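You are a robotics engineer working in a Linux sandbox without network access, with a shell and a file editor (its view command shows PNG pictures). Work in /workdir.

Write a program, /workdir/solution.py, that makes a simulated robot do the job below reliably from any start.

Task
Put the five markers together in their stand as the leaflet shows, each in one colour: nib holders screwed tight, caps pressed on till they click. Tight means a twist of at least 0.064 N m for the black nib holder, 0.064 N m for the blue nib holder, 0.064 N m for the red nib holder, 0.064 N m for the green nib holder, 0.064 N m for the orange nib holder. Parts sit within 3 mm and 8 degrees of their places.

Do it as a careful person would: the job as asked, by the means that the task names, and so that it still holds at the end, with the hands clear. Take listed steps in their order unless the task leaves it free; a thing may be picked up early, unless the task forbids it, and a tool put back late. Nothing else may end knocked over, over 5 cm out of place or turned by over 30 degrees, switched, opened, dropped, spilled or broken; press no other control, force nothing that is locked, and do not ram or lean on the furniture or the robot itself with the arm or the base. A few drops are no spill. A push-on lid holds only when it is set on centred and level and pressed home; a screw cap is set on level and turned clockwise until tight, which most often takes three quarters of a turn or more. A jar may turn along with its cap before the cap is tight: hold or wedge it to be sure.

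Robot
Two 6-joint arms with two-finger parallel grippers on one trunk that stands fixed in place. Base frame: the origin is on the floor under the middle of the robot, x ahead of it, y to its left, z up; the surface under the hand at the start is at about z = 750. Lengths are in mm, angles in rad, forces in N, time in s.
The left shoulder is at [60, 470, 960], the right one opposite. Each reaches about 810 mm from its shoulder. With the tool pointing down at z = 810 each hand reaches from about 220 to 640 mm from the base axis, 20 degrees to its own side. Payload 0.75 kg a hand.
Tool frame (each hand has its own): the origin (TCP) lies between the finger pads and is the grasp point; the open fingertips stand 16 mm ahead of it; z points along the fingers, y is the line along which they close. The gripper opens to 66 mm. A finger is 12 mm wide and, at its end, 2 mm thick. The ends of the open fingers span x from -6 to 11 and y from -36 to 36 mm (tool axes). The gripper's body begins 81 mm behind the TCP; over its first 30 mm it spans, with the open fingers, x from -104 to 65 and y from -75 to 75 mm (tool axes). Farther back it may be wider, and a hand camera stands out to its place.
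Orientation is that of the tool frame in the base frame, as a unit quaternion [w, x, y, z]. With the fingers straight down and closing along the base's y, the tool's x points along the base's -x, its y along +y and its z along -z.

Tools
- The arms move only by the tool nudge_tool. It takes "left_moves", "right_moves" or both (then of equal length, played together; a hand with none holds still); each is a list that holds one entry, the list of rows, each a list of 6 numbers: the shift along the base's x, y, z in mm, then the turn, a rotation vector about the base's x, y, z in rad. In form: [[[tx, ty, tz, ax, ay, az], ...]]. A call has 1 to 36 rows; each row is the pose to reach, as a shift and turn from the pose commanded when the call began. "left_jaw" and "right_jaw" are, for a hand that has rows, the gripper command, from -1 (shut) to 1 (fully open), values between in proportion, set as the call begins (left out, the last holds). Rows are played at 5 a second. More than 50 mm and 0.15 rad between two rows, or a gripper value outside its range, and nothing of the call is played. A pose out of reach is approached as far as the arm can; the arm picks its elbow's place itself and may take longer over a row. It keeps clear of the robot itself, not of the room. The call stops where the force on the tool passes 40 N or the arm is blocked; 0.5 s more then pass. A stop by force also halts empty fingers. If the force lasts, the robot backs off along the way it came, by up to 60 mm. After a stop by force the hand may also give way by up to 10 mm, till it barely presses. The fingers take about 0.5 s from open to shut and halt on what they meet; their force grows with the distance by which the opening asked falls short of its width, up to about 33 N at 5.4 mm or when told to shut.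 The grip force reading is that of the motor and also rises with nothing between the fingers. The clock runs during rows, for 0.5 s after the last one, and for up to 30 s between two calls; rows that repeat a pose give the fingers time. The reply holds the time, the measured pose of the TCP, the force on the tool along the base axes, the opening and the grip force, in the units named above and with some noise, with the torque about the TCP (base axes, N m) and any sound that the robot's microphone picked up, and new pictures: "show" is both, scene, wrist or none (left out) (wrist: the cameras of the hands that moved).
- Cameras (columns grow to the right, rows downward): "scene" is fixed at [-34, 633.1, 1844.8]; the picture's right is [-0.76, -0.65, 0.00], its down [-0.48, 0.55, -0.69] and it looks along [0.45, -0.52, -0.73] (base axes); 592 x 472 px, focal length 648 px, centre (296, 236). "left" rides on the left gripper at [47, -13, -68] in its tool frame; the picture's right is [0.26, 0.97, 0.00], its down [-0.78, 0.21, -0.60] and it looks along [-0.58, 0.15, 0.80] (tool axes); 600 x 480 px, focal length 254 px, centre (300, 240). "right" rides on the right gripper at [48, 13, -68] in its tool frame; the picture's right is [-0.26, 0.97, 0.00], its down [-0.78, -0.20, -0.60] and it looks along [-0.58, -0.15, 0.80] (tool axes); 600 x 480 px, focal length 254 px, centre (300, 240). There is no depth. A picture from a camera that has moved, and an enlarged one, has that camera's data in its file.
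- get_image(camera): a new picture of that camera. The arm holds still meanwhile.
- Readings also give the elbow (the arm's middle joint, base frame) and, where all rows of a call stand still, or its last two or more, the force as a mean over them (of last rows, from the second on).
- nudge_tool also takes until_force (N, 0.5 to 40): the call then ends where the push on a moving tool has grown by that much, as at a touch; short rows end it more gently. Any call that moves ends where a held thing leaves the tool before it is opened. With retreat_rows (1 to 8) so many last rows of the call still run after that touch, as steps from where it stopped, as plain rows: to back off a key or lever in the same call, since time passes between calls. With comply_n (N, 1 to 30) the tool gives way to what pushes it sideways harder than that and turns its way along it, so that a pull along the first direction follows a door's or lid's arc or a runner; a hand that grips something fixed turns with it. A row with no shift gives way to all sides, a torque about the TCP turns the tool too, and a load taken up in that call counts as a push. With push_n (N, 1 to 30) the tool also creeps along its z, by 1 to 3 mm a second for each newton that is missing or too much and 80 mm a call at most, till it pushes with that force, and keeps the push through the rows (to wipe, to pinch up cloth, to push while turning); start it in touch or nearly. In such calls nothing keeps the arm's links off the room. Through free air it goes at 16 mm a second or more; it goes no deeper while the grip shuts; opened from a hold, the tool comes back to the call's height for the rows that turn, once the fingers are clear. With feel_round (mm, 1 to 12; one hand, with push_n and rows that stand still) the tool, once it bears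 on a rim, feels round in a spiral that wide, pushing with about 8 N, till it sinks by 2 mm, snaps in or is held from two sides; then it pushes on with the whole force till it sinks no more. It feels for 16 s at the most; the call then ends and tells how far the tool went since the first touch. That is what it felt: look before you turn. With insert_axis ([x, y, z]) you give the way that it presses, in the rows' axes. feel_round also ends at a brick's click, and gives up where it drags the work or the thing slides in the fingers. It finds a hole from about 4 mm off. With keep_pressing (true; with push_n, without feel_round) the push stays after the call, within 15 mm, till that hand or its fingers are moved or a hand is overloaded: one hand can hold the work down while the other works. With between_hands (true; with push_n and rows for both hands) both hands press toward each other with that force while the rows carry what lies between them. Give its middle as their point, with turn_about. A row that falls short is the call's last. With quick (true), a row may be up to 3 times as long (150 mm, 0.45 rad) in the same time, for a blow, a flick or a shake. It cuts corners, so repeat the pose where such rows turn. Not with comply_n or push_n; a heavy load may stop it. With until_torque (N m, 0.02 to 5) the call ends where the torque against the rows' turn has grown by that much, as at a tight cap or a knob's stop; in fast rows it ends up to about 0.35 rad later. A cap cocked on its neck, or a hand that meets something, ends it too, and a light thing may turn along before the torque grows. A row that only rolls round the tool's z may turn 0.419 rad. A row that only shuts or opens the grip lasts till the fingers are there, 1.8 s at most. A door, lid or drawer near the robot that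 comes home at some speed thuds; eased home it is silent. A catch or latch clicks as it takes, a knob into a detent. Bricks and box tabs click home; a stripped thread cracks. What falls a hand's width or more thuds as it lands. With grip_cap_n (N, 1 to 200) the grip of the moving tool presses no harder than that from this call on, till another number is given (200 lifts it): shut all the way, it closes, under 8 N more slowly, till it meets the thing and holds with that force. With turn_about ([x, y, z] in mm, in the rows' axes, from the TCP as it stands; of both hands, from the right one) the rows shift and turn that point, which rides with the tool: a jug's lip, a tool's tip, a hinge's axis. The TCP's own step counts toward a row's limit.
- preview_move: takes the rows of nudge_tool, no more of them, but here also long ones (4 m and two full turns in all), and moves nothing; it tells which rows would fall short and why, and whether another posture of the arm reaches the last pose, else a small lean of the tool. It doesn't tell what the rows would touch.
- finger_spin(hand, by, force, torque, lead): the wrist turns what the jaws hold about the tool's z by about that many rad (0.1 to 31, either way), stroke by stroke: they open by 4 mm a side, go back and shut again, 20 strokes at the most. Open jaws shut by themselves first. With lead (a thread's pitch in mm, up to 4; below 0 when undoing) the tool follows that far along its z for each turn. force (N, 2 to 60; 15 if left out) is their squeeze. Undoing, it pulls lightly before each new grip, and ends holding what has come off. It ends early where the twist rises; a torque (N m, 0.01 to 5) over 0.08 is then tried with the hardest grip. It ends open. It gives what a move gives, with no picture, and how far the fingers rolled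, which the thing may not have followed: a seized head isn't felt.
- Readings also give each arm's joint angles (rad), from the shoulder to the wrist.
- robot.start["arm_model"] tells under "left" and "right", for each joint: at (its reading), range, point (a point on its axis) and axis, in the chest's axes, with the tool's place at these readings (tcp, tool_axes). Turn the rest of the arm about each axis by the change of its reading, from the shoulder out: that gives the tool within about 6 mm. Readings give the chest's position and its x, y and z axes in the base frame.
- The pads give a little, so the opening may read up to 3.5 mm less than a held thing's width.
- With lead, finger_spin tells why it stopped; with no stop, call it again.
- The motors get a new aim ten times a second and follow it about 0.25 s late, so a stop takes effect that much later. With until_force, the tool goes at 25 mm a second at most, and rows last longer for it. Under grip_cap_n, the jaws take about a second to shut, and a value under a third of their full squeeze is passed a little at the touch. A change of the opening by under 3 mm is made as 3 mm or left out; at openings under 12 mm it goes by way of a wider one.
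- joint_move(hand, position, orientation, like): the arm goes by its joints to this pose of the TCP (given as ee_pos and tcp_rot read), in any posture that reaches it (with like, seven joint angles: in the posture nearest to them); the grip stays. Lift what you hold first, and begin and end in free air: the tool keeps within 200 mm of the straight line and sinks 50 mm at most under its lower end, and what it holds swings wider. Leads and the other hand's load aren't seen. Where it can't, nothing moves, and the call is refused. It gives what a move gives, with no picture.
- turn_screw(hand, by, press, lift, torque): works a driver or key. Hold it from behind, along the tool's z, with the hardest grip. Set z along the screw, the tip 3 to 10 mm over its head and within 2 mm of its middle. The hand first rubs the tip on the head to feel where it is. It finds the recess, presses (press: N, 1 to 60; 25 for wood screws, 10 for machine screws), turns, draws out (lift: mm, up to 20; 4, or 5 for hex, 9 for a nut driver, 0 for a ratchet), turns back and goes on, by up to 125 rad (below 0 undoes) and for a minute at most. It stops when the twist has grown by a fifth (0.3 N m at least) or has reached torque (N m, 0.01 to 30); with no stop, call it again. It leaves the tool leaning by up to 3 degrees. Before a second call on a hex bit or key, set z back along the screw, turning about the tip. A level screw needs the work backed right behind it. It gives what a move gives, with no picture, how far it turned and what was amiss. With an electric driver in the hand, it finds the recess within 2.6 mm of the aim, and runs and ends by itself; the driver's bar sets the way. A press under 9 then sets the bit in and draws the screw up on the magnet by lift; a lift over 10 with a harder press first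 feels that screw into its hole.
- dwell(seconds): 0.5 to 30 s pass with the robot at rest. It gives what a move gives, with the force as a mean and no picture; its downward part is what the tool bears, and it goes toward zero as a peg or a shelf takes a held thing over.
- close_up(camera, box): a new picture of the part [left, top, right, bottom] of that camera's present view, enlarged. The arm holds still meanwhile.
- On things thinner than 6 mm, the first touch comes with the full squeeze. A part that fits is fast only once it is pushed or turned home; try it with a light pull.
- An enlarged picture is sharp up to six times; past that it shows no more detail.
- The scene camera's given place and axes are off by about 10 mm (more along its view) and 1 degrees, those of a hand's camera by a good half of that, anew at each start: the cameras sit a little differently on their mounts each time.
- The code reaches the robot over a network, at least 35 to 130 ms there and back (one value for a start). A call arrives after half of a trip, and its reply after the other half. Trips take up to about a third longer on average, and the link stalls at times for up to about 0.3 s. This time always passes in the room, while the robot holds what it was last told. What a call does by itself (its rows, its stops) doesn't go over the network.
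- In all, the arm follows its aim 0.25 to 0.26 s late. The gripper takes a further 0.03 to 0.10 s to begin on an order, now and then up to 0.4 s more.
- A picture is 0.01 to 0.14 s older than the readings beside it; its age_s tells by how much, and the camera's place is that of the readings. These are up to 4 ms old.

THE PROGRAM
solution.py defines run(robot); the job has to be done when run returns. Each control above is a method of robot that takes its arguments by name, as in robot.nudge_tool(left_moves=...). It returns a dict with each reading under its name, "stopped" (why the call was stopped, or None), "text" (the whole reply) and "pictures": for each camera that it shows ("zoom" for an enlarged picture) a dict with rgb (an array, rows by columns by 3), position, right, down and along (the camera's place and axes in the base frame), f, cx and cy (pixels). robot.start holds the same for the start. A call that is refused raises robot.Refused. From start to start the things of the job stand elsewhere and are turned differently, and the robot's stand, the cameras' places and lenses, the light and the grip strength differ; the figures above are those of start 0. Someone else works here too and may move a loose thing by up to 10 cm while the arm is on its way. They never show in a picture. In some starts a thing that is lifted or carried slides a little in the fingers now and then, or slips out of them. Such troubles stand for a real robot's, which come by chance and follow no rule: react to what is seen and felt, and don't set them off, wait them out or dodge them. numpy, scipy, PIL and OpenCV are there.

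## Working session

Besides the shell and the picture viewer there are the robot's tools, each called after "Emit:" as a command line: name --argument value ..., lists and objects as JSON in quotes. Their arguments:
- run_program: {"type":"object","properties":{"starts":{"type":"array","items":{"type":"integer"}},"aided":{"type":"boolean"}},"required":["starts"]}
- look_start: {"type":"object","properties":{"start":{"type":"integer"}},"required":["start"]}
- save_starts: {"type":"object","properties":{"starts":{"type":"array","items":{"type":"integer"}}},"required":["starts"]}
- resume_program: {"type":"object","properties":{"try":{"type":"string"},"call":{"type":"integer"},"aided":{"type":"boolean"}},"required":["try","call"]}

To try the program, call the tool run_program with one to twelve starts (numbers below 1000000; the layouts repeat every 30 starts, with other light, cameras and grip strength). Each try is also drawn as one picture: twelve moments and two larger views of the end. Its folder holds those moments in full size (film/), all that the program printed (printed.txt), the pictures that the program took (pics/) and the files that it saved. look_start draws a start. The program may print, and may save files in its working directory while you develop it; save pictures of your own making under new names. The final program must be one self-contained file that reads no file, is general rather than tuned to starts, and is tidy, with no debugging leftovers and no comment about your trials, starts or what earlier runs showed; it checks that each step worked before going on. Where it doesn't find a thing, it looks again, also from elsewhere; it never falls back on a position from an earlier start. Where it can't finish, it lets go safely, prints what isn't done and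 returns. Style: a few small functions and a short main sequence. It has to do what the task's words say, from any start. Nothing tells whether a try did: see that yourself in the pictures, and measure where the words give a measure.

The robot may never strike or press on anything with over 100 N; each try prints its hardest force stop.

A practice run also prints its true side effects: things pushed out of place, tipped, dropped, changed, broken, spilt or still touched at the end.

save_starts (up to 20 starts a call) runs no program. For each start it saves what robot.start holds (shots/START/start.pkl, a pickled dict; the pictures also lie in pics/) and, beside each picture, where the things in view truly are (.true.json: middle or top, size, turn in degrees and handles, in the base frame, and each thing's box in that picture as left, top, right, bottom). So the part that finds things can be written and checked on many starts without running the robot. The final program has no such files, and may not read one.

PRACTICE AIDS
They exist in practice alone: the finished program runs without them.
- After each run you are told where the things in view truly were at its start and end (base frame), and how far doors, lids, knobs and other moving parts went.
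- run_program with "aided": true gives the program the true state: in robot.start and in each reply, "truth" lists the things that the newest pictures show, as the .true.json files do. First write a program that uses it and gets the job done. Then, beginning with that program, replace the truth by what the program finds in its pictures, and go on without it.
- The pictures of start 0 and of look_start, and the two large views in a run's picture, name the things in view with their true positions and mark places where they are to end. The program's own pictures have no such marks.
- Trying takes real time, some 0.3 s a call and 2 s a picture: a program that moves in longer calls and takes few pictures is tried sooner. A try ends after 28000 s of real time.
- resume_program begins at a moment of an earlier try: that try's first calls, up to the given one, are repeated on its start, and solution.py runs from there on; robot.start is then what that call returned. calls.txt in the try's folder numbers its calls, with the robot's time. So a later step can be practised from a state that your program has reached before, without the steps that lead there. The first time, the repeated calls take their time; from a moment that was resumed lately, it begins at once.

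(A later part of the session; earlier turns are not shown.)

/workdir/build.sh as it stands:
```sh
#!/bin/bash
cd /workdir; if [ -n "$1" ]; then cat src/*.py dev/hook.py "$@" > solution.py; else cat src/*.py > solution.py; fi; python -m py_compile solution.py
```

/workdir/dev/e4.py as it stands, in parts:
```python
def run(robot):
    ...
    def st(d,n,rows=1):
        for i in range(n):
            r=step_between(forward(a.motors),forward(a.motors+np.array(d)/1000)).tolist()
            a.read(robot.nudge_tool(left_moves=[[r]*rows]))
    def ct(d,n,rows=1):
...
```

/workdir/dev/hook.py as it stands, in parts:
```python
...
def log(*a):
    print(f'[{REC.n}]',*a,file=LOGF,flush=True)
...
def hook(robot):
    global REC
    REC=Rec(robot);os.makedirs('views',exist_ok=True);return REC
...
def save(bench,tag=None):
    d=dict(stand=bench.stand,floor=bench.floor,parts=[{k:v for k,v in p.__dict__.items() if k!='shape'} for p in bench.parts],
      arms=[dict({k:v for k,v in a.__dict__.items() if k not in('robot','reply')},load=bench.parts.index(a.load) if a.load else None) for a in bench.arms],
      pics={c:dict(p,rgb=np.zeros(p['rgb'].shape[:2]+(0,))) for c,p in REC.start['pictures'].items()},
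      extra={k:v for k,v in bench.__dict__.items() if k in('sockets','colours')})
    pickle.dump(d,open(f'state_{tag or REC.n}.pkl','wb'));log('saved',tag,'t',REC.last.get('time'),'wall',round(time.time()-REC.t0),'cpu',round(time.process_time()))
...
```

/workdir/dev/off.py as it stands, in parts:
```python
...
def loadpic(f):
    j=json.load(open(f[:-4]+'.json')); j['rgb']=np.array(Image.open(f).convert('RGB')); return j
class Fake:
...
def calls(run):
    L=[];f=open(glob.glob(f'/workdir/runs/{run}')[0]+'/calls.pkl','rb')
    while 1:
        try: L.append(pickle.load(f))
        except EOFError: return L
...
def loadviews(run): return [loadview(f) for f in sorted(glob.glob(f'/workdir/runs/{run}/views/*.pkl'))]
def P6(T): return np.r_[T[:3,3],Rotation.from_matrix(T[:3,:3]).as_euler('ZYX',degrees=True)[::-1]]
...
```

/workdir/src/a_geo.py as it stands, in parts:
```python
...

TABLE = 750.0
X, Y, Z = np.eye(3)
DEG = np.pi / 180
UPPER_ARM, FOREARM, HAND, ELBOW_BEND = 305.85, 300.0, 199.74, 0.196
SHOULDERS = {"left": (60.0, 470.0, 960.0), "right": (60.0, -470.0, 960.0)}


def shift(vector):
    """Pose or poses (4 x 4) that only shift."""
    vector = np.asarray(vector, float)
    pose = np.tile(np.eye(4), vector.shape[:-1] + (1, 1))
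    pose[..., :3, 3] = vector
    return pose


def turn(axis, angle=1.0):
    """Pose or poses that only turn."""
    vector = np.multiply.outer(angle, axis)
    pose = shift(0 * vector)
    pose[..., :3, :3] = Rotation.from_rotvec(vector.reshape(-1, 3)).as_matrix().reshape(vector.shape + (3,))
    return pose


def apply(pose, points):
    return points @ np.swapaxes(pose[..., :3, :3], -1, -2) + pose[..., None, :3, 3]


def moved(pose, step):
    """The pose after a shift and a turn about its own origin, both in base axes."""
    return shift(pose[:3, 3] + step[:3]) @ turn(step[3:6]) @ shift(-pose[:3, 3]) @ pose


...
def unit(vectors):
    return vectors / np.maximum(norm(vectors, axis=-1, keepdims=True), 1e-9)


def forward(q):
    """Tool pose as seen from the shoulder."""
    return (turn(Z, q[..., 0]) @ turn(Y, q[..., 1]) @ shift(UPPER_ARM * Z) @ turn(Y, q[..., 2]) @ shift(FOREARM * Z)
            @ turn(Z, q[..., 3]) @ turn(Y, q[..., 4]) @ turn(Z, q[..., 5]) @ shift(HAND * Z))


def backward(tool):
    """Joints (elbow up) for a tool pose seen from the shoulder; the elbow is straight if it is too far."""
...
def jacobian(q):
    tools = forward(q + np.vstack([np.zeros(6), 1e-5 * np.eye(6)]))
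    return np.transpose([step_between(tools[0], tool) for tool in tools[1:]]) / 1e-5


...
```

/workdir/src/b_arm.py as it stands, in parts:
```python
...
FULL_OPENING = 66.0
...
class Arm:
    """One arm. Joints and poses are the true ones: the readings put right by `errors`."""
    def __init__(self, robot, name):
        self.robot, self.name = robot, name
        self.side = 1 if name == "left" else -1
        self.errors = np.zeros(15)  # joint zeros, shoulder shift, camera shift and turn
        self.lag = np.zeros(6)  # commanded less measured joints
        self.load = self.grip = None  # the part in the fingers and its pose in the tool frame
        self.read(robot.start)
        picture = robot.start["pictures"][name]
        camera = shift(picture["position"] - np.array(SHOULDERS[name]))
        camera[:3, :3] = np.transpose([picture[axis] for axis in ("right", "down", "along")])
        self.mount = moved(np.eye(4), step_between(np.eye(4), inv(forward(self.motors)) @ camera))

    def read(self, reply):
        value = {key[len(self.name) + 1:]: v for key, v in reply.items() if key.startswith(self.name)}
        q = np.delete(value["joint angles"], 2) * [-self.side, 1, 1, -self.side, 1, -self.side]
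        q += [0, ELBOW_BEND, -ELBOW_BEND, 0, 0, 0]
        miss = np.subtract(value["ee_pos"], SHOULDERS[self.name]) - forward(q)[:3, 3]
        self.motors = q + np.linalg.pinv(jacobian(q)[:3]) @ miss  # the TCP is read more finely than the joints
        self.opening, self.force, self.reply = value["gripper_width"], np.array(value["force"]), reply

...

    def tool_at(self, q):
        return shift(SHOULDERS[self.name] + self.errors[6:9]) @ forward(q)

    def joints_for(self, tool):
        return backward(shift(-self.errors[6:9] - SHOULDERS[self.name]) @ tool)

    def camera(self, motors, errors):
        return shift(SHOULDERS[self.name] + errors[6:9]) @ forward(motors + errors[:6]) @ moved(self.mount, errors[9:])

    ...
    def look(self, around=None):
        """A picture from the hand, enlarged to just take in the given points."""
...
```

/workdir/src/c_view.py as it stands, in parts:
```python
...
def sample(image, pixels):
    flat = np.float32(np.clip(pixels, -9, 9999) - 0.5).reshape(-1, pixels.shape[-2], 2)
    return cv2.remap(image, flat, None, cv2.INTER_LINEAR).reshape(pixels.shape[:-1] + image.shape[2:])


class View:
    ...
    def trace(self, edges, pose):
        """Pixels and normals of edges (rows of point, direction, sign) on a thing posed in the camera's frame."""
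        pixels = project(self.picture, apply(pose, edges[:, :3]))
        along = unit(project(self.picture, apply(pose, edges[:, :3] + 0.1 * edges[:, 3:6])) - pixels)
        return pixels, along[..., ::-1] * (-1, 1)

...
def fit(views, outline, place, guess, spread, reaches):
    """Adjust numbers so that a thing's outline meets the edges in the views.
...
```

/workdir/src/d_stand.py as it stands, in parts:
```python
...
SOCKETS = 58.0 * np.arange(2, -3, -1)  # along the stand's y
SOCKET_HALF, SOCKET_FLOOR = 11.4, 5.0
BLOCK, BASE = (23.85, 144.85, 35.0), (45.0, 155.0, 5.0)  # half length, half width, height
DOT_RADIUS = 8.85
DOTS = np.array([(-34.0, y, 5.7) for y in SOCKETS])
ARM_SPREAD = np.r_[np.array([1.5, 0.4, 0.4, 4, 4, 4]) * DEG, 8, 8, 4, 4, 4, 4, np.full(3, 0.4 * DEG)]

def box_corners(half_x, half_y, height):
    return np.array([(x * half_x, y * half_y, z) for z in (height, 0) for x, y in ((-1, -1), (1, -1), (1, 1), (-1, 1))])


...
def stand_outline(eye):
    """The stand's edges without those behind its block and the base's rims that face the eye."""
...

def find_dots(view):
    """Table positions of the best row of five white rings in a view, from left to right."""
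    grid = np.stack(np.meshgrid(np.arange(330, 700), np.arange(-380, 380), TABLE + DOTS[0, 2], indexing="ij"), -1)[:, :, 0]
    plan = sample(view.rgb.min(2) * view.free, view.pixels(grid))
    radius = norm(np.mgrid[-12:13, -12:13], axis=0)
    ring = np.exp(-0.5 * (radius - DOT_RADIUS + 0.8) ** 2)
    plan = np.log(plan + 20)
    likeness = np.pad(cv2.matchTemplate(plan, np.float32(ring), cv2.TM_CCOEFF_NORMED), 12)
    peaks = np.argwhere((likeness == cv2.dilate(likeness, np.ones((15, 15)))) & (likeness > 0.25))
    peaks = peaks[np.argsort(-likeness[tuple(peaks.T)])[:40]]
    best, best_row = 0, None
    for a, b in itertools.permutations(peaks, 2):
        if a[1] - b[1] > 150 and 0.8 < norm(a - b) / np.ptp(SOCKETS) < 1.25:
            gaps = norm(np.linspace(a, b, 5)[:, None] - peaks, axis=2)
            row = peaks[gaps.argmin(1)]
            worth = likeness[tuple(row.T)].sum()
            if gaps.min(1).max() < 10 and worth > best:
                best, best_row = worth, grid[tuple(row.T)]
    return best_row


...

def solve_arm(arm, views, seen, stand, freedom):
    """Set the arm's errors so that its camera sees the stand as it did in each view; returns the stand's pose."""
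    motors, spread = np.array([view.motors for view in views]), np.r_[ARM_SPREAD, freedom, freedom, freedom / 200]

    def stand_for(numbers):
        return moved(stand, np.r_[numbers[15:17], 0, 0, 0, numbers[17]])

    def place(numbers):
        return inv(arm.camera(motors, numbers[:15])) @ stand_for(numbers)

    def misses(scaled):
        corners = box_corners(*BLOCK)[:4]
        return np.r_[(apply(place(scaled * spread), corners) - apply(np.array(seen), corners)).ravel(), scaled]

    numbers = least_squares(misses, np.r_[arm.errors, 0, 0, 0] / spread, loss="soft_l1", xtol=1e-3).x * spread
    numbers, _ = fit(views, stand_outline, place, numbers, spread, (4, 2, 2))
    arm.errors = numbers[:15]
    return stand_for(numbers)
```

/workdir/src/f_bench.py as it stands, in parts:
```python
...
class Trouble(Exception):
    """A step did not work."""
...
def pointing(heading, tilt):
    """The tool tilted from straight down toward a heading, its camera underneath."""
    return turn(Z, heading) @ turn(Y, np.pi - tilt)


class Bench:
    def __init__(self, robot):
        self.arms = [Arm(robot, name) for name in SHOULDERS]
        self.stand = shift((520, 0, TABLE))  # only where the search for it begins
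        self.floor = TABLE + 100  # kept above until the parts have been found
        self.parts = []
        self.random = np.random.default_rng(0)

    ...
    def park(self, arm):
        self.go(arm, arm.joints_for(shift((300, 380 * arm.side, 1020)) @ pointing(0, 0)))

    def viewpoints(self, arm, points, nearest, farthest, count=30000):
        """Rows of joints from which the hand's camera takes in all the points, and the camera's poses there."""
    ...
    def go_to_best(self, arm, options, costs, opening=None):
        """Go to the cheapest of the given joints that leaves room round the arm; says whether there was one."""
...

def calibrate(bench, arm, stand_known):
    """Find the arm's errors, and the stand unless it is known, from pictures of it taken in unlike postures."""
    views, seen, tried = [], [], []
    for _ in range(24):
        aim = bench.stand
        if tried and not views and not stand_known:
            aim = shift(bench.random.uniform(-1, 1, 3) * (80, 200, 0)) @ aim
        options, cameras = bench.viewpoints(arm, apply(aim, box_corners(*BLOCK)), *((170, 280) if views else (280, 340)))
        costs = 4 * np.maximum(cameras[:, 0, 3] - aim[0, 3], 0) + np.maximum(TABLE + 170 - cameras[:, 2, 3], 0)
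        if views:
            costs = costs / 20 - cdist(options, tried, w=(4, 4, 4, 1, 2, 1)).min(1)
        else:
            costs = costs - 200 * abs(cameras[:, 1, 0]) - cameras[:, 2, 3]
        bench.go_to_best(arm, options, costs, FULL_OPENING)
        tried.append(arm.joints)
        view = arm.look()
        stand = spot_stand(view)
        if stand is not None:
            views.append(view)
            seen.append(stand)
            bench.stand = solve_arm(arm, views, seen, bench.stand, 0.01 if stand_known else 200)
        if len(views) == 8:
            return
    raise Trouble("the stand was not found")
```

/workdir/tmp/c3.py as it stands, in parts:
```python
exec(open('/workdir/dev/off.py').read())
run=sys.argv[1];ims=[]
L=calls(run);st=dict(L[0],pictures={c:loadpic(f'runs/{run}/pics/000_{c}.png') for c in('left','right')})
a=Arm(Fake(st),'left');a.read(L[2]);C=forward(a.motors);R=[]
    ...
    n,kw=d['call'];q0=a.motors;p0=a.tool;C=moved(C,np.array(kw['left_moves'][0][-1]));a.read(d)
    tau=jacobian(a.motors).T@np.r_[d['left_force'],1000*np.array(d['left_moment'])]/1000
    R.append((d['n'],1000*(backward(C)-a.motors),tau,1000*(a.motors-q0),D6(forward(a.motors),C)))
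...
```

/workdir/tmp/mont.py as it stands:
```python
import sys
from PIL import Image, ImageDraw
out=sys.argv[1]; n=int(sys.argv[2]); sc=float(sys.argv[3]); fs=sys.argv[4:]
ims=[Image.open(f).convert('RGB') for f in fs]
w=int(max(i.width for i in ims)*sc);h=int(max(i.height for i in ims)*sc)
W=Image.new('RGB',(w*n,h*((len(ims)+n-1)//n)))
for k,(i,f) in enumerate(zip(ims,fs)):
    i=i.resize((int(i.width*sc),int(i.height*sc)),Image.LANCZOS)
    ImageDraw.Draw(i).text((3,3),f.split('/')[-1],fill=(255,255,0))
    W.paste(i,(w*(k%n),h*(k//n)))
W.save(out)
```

View /workdir/tmp/m.png

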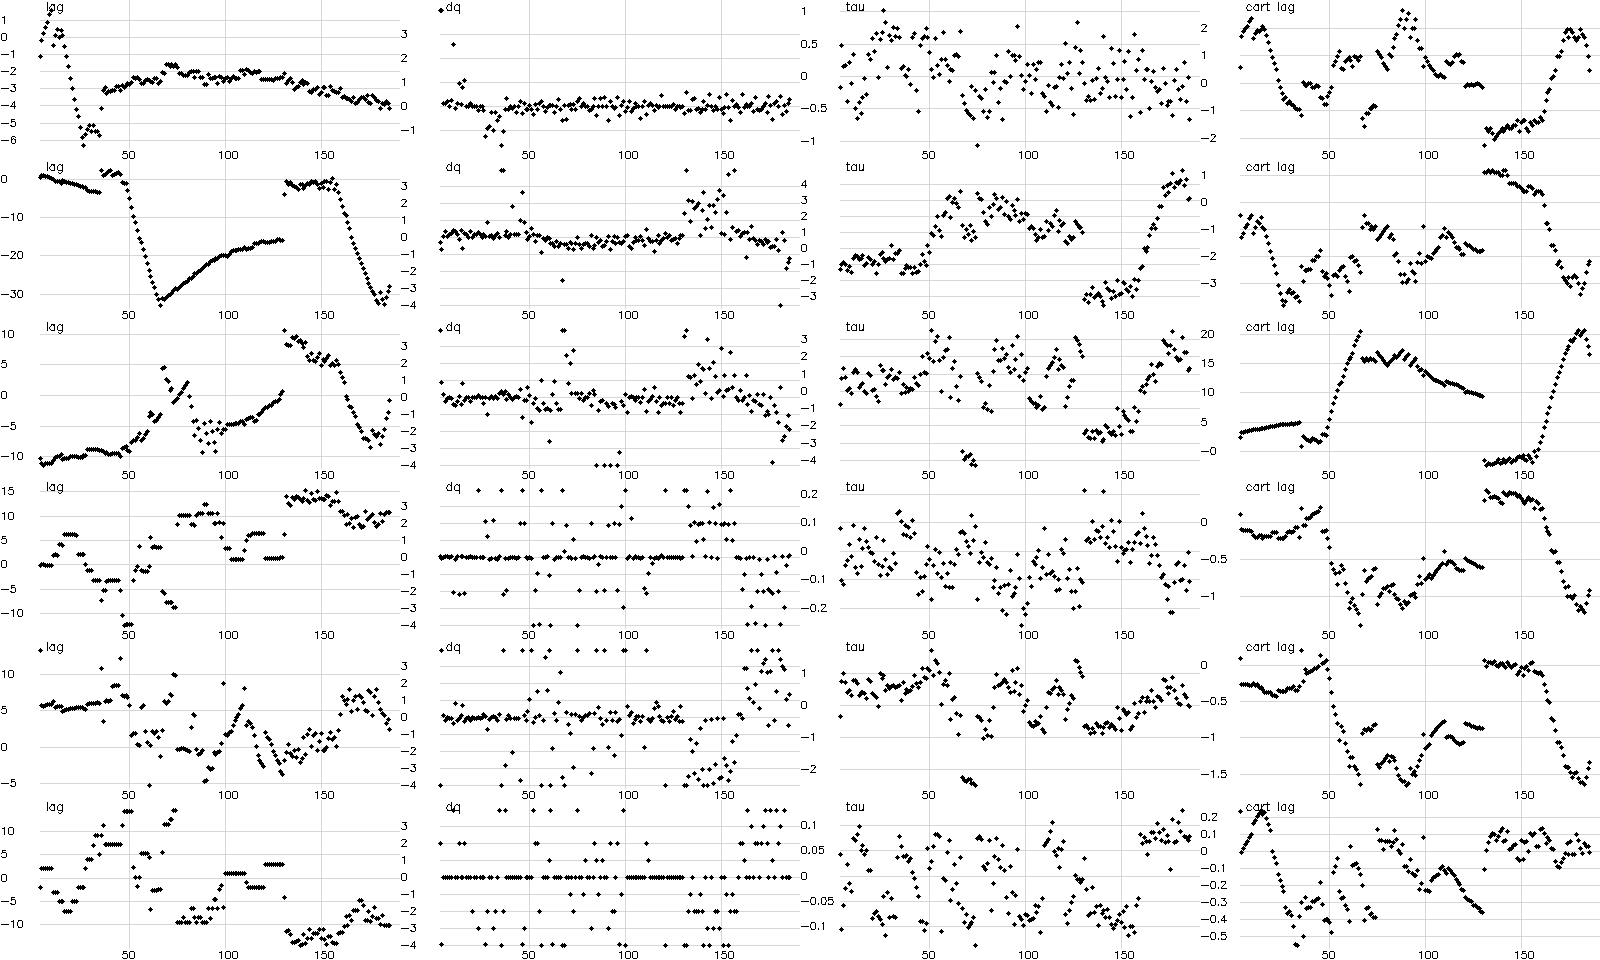

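```bash
cd /workdir && cat > tmp/c4.py <<'E'
exec(open('/workdir/dev/off.py').read())
run='007_start5'
L=calls(run);st=dict(L[0],pictures={c:loadpic(f'runs/{run}/pics/000_{c}.png') for c in('left','right')})
a=Arm(Fake(st),'left');a.read(L[2]);C=forward(a.motors);W=[];Q=[];J=[];CC=[]
for d in L[3:]:
    n,kw=d['call'];C=moved(C,np.array(kw['left_moves'][0][-1]));a.read(d);W.append(np.r_[d['left_force'],d['left_moment']]);Q.append(a.motors);J.append(jacobian(a.motors)/np.repeat([1000,1],3)[:,None]);CC.append(backward(C))
W,Q,J,CC=map(np.array,(W,Q,J,CC))
print(Q[0],np.linalg.svd(J[0])[1])
for lam in (0,1e-4,4e-4,1e-3,2.5e-3,5e-3,1e-2,2e-2):
    T=np.array([np.linalg.solve(j,(j@j.T+lam*np.eye(6))@w) for j,w in zip(J,W)]);print(lam,T.std(0),np.corrcoef(T[:,2],T[:,4])[0,1])
Tm=np.einsum('nij,ni->nj',J[:,3:],W[:,3:]);Tf=np.einsum('nij,ni->nj',J[:,:3],W[:,:3])
np.set_printoptions(precision=1)
for i in list(range(1,34))+list(range(97,128,2)): print(i+3,*np.round(1000*(CC[i]-CC[1]),1)[[0,4]],'|',*np.round(1000*(Q[i]-Q[1]),1),'|',*np.round(Tf[i,:3],1),'|',*np.round(100*Tm[i,3:]).astype(int))
E
python tmp/c4.py
```

```text
[-0.76  0.65  1.32  0.3   0.52 -0.45] [1.86 1.57 0.95 0.32 0.18 0.13]
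0 [0.39 2.06 1.79 0.09 0.79 0.07] 0.8751422008026659
0.0001 [0.39 2.07 1.8  0.09 0.79 0.07] 0.8751897388243021
0.0004 [0.39 2.07 1.8  0.09 0.79 0.07] 0.8753171587904927
0.001 [0.39 2.07 1.82 0.08 0.78 0.06] 0.8755036064528812
0.0025 [0.39 2.08 1.85 0.08 0.76 0.06] 0.8755697292749044
0.005 [0.4  2.11 1.91 0.07 0.73 0.05] 0.8743942252796966
0.01 [0.4  2.15 2.03 0.07 0.67 0.07] 0.8669590899543648
0.02 [0.41 2.25 2.27 0.12 0.57 0.15] 0.8270913066751115
4 0.0 0.0 | 0.0 0.0 0.0 0.0 0.0 0.0 | 0.4 -1.1 0.7 | -14 10 -11
5 0.5 0.0 | 0.1 0.0 0.2 0.0 0.1 -0.0 | 0.1 -0.9 1.3 | -6 7 -6
6 1.0 0.0 | 0.2 0.4 -0.0 0.0 -0.1 -0.0 | 0.1 -1.0 0.8 | -3 4 -3
7 1.5 0.0 | 0.5 0.4 -0.1 0.1 -0.1 -0.0 | -0.4 -1.6 -0.1 | 2 17 2
8 2.0 0.0 | 0.5 0.6 -0.1 0.1 -0.1 -0.0 | 0.2 -1.3 0.0 | -1 15 -1
9 2.5 0.0 | 0.7 0.8 -0.1 0.1 -0.2 -0.0 | -0.2 -1.6 -0.3 | -1 16 -3
10 3.0 0.0 | 3.3 1.2 -0.5 -1.9 -0.5 5.0 | 0.4 -0.6 1.1 | 9 -5 7
11 3.5 0.0 | 3.2 1.6 -1.0 -2.0 0.3 5.0 | -0.5 -0.4 1.3 | 10 -3 7
12 4.0 0.0 | 3.3 1.8 -1.2 -2.0 0.1 5.0 | -0.6 -0.5 1.1 | 8 -3 8
13 4.5 0.0 | 4.3 1.6 -1.2 -4.2 0.1 7.0 | -0.4 -0.8 0.1 | 11 10 10
14 5.0 0.0 | 4.4 2.1 -1.6 -4.1 0.2 7.0 | -0.6 -0.8 0.3 | 5 12 5
15 5.5 0.0 | 5.2 1.4 -0.8 -4.0 0.9 7.0 | -0.3 -0.6 0.3 | 8 13 6
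16 6.0 0.0 | 6.3 1.6 -1.0 -6.2 0.6 9.0 | -0.1 -1.3 -0.2 | 8 21 4
17 5.4 0.0 | 6.3 1.8 -1.0 -6.2 0.6 9.0 | -0.3 -1.1 -0.3 | 6 19 5
18 4.8 0.0 | 6.3 1.8 -1.0 -6.2 0.6 9.0 | 0.3 -0.6 1.0 | 1 8 1
19 4.2 0.0 | 6.5 2.2 -1.2 -6.1 0.4 9.0 | 0.3 -0.8 0.8 | 0 9 1
20 3.6 0.0 | 6.5 2.2 -1.2 -6.1 0.4 7.0 | 0.5 -1.1 -0.1 | -11 15 -8
21 3.0 0.0 | 6.5 2.3 -1.2 -6.1 0.4 7.0 | 0.3 -0.9 -0.0 | -10 12 -7
22 2.4 0.0 | 6.5 2.5 -1.2 -6.1 0.3 7.0 | 0.6 -1.7 -0.4 | -9 10 -7
23 1.8 0.0 | 6.3 2.8 -1.1 -2.2 0.3 4.0 | -0.1 -1.2 -0.8 | -8 18 -8
24 1.2 0.0 | 6.3 3.0 -1.1 -2.2 0.3 4.0 | 0.5 -0.4 1.5 | -8 0 -9
25 0.6 0.0 | 6.3 3.0 -1.1 -2.2 0.3 4.0 | 0.6 -0.2 1.3 | -8 0 -10
26 0.0 0.0 | 6.2 3.2 -1.4 -2.2 0.4 4.0 | 1.0 -0.7 1.2 | -6 1 -4
27 -0.6 0.0 | 4.9 3.3 -1.4 -0.0 0.5 0.0 | 0.8 -0.8 0.4 | -14 -1 -12
28 -1.2 0.0 | 4.0 4.2 -2.4 1.2 -0.2 -2.0 | 0.2 -0.7 0.8 | -6 -2 -3
29 -1.8 0.0 | 3.2 4.2 -2.5 1.1 -0.3 -2.0 | 0.7 -0.4 1.2 | -10 -29 -8
30 -2.4 0.0 | 3.0 4.3 -2.4 1.0 -0.3 -2.0 | 0.6 0.4 1.5 | -8 -27 -4
31 -3.0 0.0 | 2.0 4.3 -2.5 3.2 -0.2 -5.0 | 0.7 -0.7 0.7 | -9 0 -8
32 -3.6 0.0 | 1.8 4.4 -2.4 3.2 -0.3 -7.0 | 0.6 -0.3 0.8 | -9 -4 -8
33 -4.2 0.0 | 1.2 4.7 -2.5 3.1 -0.4 -7.0 | 0.7 -0.4 0.7 | 5 6 4
34 -4.8 0.0 | 0.8 4.7 -2.3 3.1 -0.2 -3.0 | 0.7 0.0 1.3 | 11 -18 8
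35 -4.8 -0.1 | -0.8 13.5 -1.9 7.2 -5.2 -7.0 | 0.2 -1.4 0.1 | 7 -22 6
36 -4.7 -0.1 | -1.8 29.9 -1.8 5.0 2.2 -9.0 | 0.1 -1.8 0.2 | 4 20 4
100 -4.8 30.7 | -2.5 21.8 -7.1 -4.1 34.7 2.0 | -0.0 2.4 1.3 | -12 -25 -8
102 -4.8 31.8 | -2.4 21.4 -8.0 -4.1 35.5 2.0 | -0.0 1.2 -0.4 | -11 0 -9
104 -4.8 32.8 | -2.6 20.4 -8.0 -1.8 35.4 2.0 | 0.1 1.2 -0.7 | -10 3 -8
106 -4.8 33.8 | -2.5 20.2 -8.2 -1.8 35.4 2.0 | 0.0 0.3 -1.1 | -10 14 -7
108 -4.8 34.8 | -3.0 20.1 -8.4 -1.9 35.2 2.0 | 0.1 1.0 -0.4 | -14 13 -11
110 -4.8 35.8 | -2.8 19.5 -7.9 -3.7 33.5 2.0 | -0.2 0.9 -0.8 | 8 -14 6
112 -4.8 36.8 | -3.0 19.9 -9.0 -6.8 38.9 5.0 | -0.1 1.3 1.6 | 11 -25 7
114 -4.8 35.6 | -2.8 19.4 -9.0 -7.2 38.6 5.0 | -0.3 1.6 1.9 | 12 -27 10
116 -4.8 34.4 | -2.9 18.4 -8.7 -7.2 40.0 5.0 | -0.1 2.6 2.7 | 7 -25 4
118 -4.8 33.2 | -3.0 18.2 -9.6 -7.3 40.7 5.0 | 0.1 2.0 2.1 | 0 -27 2
120 -4.8 32.0 | -2.5 17.9 -10.4 -7.1 40.3 5.0 | 0.0 1.7 1.6 | 10 -23 7
122 -4.8 30.7 | -2.5 18.2 -10.7 -2.1 35.1 0.0 | -0.1 0.1 -0.6 | -12 25 -9
124 -4.8 29.5 | -2.5 18.1 -11.1 -2.1 34.9 0.0 | -0.2 0.4 0.5 | -6 14 -5
126 -4.8 28.3 | -2.5 17.9 -11.7 -2.1 35.1 0.0 | 0.5 1.9 3.3 | -1 -22 0
128 -4.8 27.1 | -2.5 17.5 -12.1 -2.1 35.0 0.0 | 0.1 1.5 2.9 | -2 -23 -1
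130 -4.8 25.9 | -2.6 17.8 -13.3 -2.1 35.4 -0.0 | 0.3 1.2 2.2 | -1 -20 -1
```

```bash
cd /workdir && python - <<'E'
s=open('src/d_stand.py').read()
a=s.index('def find_dots');b=s.index('def solve_arm')
s=s[:a]+'''def find_row(view, mark, height):
    """Lines of sight to the best row of five marks (a plan in mm) at a height, from left to right."""
    grid = np.dstack(np.meshgrid(np.arange(330, 700), np.arange(-380, 380), TABLE + height, indexing="ij"))
    plan = np.log(sample(view.rgb.min(2) * view.free, view.pixels(grid)) + 20)
    likeness = np.pad(cv2.matchTemplate(plan, np.float32(mark), cv2.TM_CCOEFF_NORMED), len(mark) // 2)
    peaks = np.argwhere((likeness == cv2.dilate(likeness, np.ones((15, 15)))) & (likeness > 0.25))
    peaks = peaks[np.argsort(-likeness[tuple(peaks.T)])[:40]]
    best, best_rays = 0, None
    for a, b in itertools.permutations(peaks, 2):
        if a[1] - b[1] > 150 and 0.8 < norm(a - b) / np.ptp(SOCKETS) < 1.25:
            gaps = cdist(np.linspace(a, b, 5), peaks)
            row = tuple(peaks[gaps.argmin(1)].T)
            if gaps.min(1).max() < 10 and likeness[row].sum() > best:
                best, best_rays = likeness[row].sum(), unit(grid[row] - view.camera[:3, 3])
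    return best_rays


def row_pose(eye, rays):
    """The level pose of the row, of the sockets' pitch, that meets five lines of sight."""
    terms = np.vstack([np.kron([1, y / 100], np.eye(3) - np.outer(ray, ray)) for y, ray in zip(SOCKETS, rays)])
    row = np.linalg.svd(terms)[2][-1]
    middle, along = np.split(row * np.sign(row[4]) / norm(row[3:]), 2)
    pose, across = shift(eye + 100 * middle), unit(np.cross(along, Z))
    pose[:3, :3] = np.transpose([across, along, np.cross(across, along)])
    return pose


def fit_stand(view, stand, reaches):
    """The share of the stand's edges that a view shows near a guess, and its pose in the camera's frame."""
    def place(step):
        return [inv(view.camera) @ moved(stand, step)]

    step, miss = fit([view], stand_outline, place, np.zeros(6), np.repeat([20, 0.1], 3), reaches)
    pixels, _ = view.trace(stand_outline(inv(place(step)[0])[:3, 3]), place(step)[0])
    return (abs(miss) < 0.5).sum() / max(sample(view.free, pixels).sum(), 150), place(step)[0]


def spot_stand(view, guess):
    """The stand's pose in the camera's frame, found by its sockets, by its dots or near a guess; else None."""
    plan = np.mgrid[-16:17, -16:17]
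    dot = np.exp(-0.5 * (norm(plan, axis=0) - DOT_RADIUS + 0.8) ** 2)[4:-4, 4:-4]
    guesses = [guess]
    for mark, middle in ((dot, DOTS[2]), (abs(plan).max(0) > SOCKET_HALF, BLOCK[2] * Z)):
        rays = find_row(view, mark, middle[2])
        if rays is not None:
            guesses += list(row_pose(view.camera[:3, 3], rays) @ turn(Y, [-0.07, 0, 0.07]) @ shift(-middle))
    share, pose = max((fit_stand(view, stand, (6, 5, 4, 3, 2, 2)) for stand in guesses), key=lambda found: found[0])
    spot_stand.share = share
    return pose if share > 0.65 else None


'''+s[b:]
open('src/d_stand.py','w').write(s)
E
cat > tmp/c5.py <<'E'
exec(open('/workdir/dev/off.py').read())
for run in sys.argv[1:]:
  L=calls(run);st=dict(L[0],pictures={c:loadpic(f'runs/{run}/pics/000_{c}.png') for c in('left','right')});V=loadviews(run)
  stand=shift((520,0,750.))
  for h in ('left','right'):
    a=Arm(Fake(st),h);views=[];seen=[];t=time.time();sh=[]
    for v in V:
        if v.arm!=h or v.picture['f']>300: continue
        v.camera=a.camera(v.motors,a.errors);p=spot_stand(v,stand);sh.append(spot_stand.share)
        if p is not None: views.append(v);seen.append(p);stand=solve_arm(a,views,seen,stand,200)
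    print(run,h,np.array(sh),time.time()-t);print('   ',a.errors/np.r_[[DEG]*6,[1]*6,[DEG]*3],P6(stand))
    print('   ',np.array([abs(apply(a.camera(v.motors,a.errors)@p,DOTS)-apply(stand,DOTS)).max() for v,p in zip(views,seen)]))
E
python tmp/c5.py 006_start5 006_start0
```

```text
006_start5 left [0.97 0.98 0.96 0.91 0.94 0.9  0.96 0.9  0.83 0.93 0.94] 2.326176166534424
    [-0.33 -0.27  0.21 -3.28  1.41 -2.3  -5.85  5.74 -0.16  0.61 -1.81  3.79 -0.24 -0.73 -0.01] [493.43  -7.69 750.     0.     0.    -1.27]
    [0.79 0.61 0.25 0.43 0.25 0.45 0.18 0.36 1.09 0.61 0.32]
006_start5 right [0.96 0.74 0.91 0.75 0.86 0.82 0.89 0.83 0.87] 1.9079105854034424
    [-0.54  0.16 -0.46 -0.01 -1.92 -1.22  0.31 -2.05 -2.02  1.31  5.58 -2.44  0.11 -0.01 -0.05] [528.61  -5.64 750.     0.     0.    -0.3 ]
    [0.54 0.34 0.23 0.21 0.69 0.53 0.62 0.33 0.2 ]
006_start0 left [0.99 0.99 0.9  0.89 0.95 0.97 0.92 0.94 0.96 0.97 0.91] 2.370023488998413
    [-0.79  0.24  0.25 -2.08 -0.31 -0.76 -4.83  3.77  2.6  -0.31 -5.57 -4.68 -0.13  0.13  0.04] [ 494.93 -109.08  750.      0.      0.     -1.48]
    [1.37 0.49 0.17 0.25 0.54 0.58 0.74 0.64 0.31 0.4  0.19]
006_start0 right [0.98 0.97 0.98 0.97 0.97 0.96 0.79 0.78 0.83 0.92 0.89 0.81 0.88 0.88] 2.6609652042388916
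    [ 2.76  0.29 -0.18 -2.69  1.46  0.88 -5.54  6.46 -0.51  3.17  4.45  3.05  0.12 -0.11 -0.02] [492.56 -79.81 750.     0.     0.     2.12]
    [0.64 0.29 0.51 0.27 0.43 0.51 0.54 0.97 0.44 1.15 0.37 0.12 0.38 0.53]
```

```bash
cd /workdir && python tmp/mont.py tmp/m.png 5 0.5 $(for s in $(seq 0 19); do echo shots/$s/pics/000_right.png; done)
```

```text
(no output)
```

View /workdir/tmp/m.png

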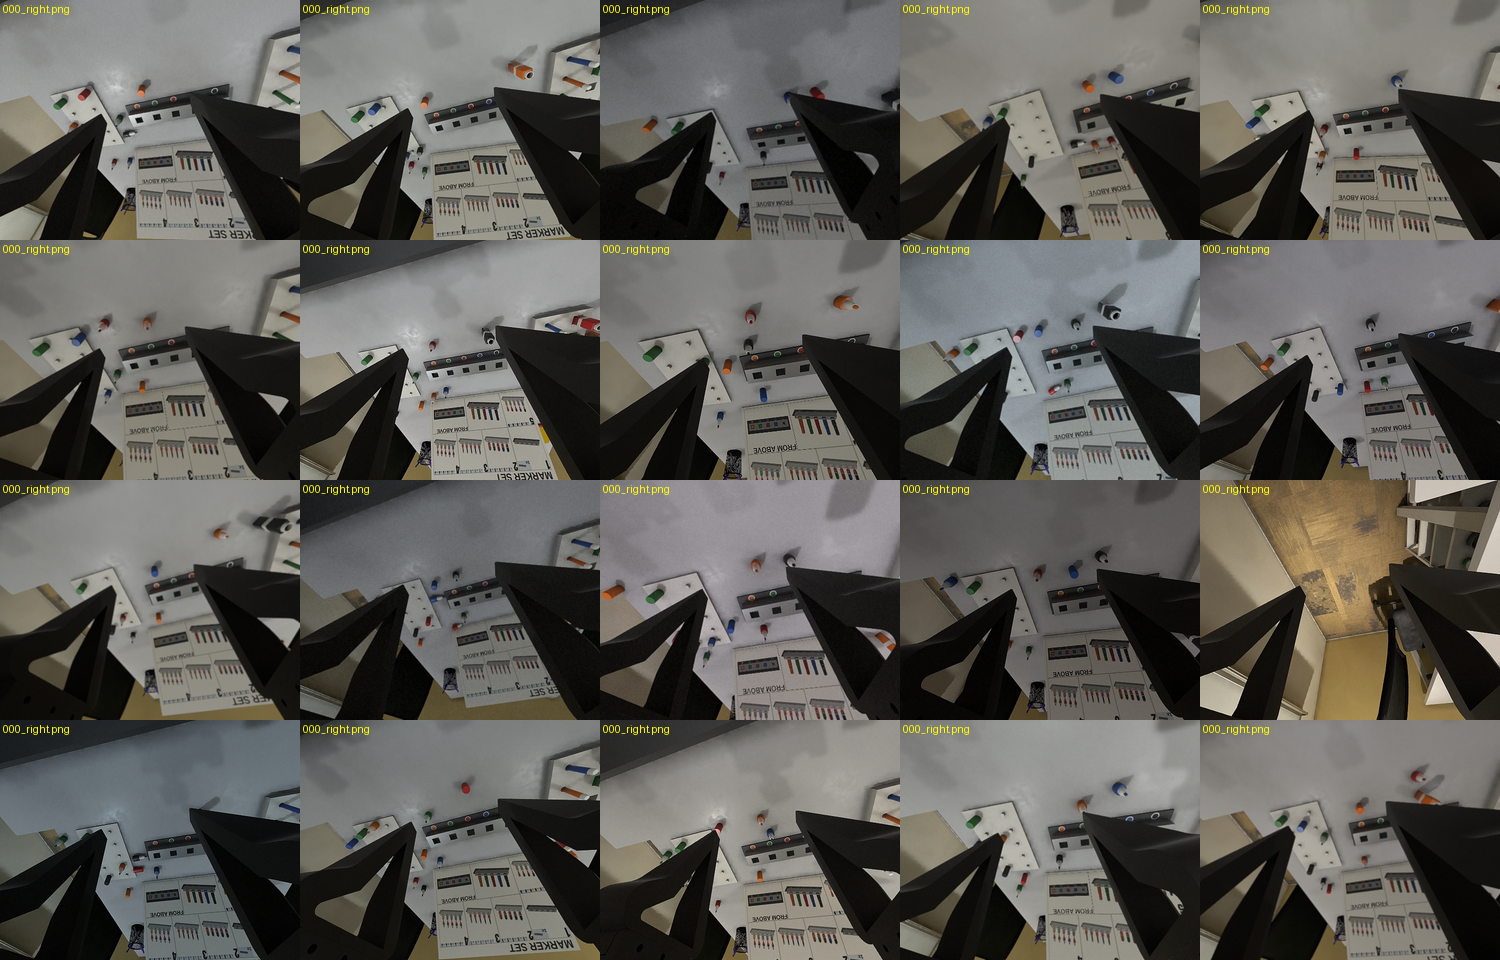

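```bash
cd /workdir && python - <<'E'
def sub(f,*pairs):
    s=open(f).read()
    for a,b in zip(pairs[::2],pairs[1::2]):
        assert a in s,(f,a); s=s.replace(a,b)
    open(f,'w').write(s)
sub('src/a_geo.py','TABLE = 750.0\n','','''SHOULDERS = {"left": (60.0, 470.0, 960.0), "right": (60.0, -470.0, 960.0)}
''','''SHOULDERS = {"left": np.array([60.0, 470.0, 960.0]), "right": np.array([60.0, -470.0, 960.0])}
TABLE_MIDDLE = np.array([520.0, 0.0, 750.0])  # base frame: where the search for the stand begins
''')
sub('src/b_arm.py','np.array(SHOULDERS[name])','SHOULDERS[name]',
'''    def tool_at(self, q):
        return shift(SHOULDERS[self.name] + self.errors[6:9]) @ forward(q)
''','''    def tool_at(self, q):
        return shift(self.shoulder + self.errors[6:9]) @ forward(q)
''','-self.errors[6:9] - SHOULDERS[self.name]','-self.shoulder - self.errors[6:9]','SHOULDERS[self.name] + errors[6:9]','self.shoulder + errors[6:9]',
'''        self.errors = np''','''        self.shoulder = SHOULDERS[name] - TABLE_MIDDLE
        self.errors = np''')
s=open('src/d_stand.py').read()
s=s[:s.index('def solve_arm')]+'''def solve_arm(arm, views, seen):
    """Set the arm's errors so that its camera sees the stand as it did in each view."""
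    motors, corners = np.array([view.motors for view in views]), box_corners(*BLOCK)[:4]

    def place(errors):
        return inv(arm.camera(motors, errors))

    def misses(scaled):
        return np.r_[(apply(place(scaled * ARM_SPREAD), corners) - apply(np.array(seen), corners)).ravel(), scaled]

    rough = least_squares(misses, arm.errors / ARM_SPREAD, loss="soft_l1", xtol=1e-3).x * ARM_SPREAD
    arm.errors, _ = fit(views, stand_outline, place, rough, ARM_SPREAD, (4, 2, 2))
    for view in views:
        view.camera = arm.camera(view.motors, arm.errors)


'''
open('src/d_stand.py','w').write(s)
sub('src/d_stand.py','np.arange(330, 700), np.arange(-380, 380), TABLE + height','np.arange(-190, 190), np.arange(-380, 380), height',
'np.array([1.5, 0.4, 0.4, 4, 4, 4]) * DEG, 8, 8, 4, 4, 4, 4','np.array([20, 0.4, 0.4, 4, 4, 4]) * DEG, 200, 200, 4, 4, 4, 4')
sub('src/f_bench.py','self.stand = shift((520, 0, TABLE))  # only where the search for it begins','self.stand = np.eye(4)','TABLE + 100','100.0',
'arm.joints_for(shift((300, 380 * arm.side, 1020)) @ pointing(0, 0))','backward(shift((240, -90 * arm.side, 60)) @ pointing(0, 0)) + arm.errors[:6]')
s=open('src/f_bench.py').read()
s=s[:s.index('def calibrate')]+'''def calibrate(bench, arm):
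    """Find the arm's errors from pictures of the stand taken in unlike postures; returns the pictures."""
    views, seen, tried = [], [], []
    for _ in range(24):
        aim = bench.random.uniform(-1, 1, 3) * (80, 200, 0) if tried and not views else 0
        options, cameras = bench.viewpoints(arm, box_corners(*BLOCK) + aim, *((170, 280) if views else (280, 340)))
        eyes = cameras[:, :3, 3]
        costs = 4 * np.maximum(eyes[:, 0] + 20, 0) + np.maximum(170 - eyes[:, 2], 0)
        if views:
            costs -= 20 * cdist(options, tried + arm.errors[:6], w=(4, 4, 4, 1, 2, 1)).min(1)
        else:
            costs -= 200 * abs(cameras[:, 1, 0]) + eyes[:, 2]
        bench.go_to_best(arm, options, costs, FULL_OPENING)
        tried.append(arm.motors)
        view = arm.look()
        stand = spot_stand(view, bench.stand)
        if stand is not None:
            views.append(view)
            seen.append(stand)
            solve_arm(arm, views, seen)
        if len(views) == 8:
            return views
    raise Trouble("the stand was not found")


def look_round(bench, arm, points, count, nearest, farthest, enlarged=False):
    """Pictures of some points from unlike sides."""
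    views, middle = [], points.mean(0)
    options, cameras = bench.viewpoints(arm, points, nearest, farthest)
    sights = unit(cameras[:, :3, 3] - middle)
    for _ in range(count):
        costs = 0.15 * abs(options - arm.joints).sum(1) + 2 * abs(sights[:, 2] - 0.75)
        for view in views:
            costs += 4 * np.maximum(sights @ unit(view.camera[:3, 3] - middle) - 0.4, 0)
        if bench.go_to_best(arm, options, costs, FULL_OPENING):
            views.append(arm.look(points if enlarged else None))
    return views


'''
open('src/f_bench.py','w').write(s)
E
cat > dev/sub.py <<'E'
def sub(f,*pairs):
    s=open(f).read()
    for a,b in zip(pairs[::2],pairs[1::2]):
        assert a in s,(f,a); s=s.replace(a,b)
    open(f,'w').write(s)
def between(f,a,b,new):
    s=open(f).read();i=s.index(a);j=s.index(b,i+1) if b else len(s);open(f,'w').write(s[:i]+new+s[j:])
E
cat > dev/e5.py <<'E'
def run(robot):
    robot=hook(robot);b=Bench(robot);V=[]
    b.park(b.arms[1])
    for a in b.arms:
        V+=calibrate(b,a)
        for x,y in ((-80,150),(-80,380),(130,380),(130,170)):
            V+=look_round(b,a,box_corners(60,60,30)+(x,y*a.side,0),2,220,290)
        b.park(a)
        log(a.name,a.errors/np.r_[[DEG]*6,[1]*6,[DEG]*3])
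    pickle.dump({v.n:v.camera for v in V},open('cams.pkl','wb'))
    save(b,'cal')
E
./build.sh dev/e5.py
```

```text
(no output)
```

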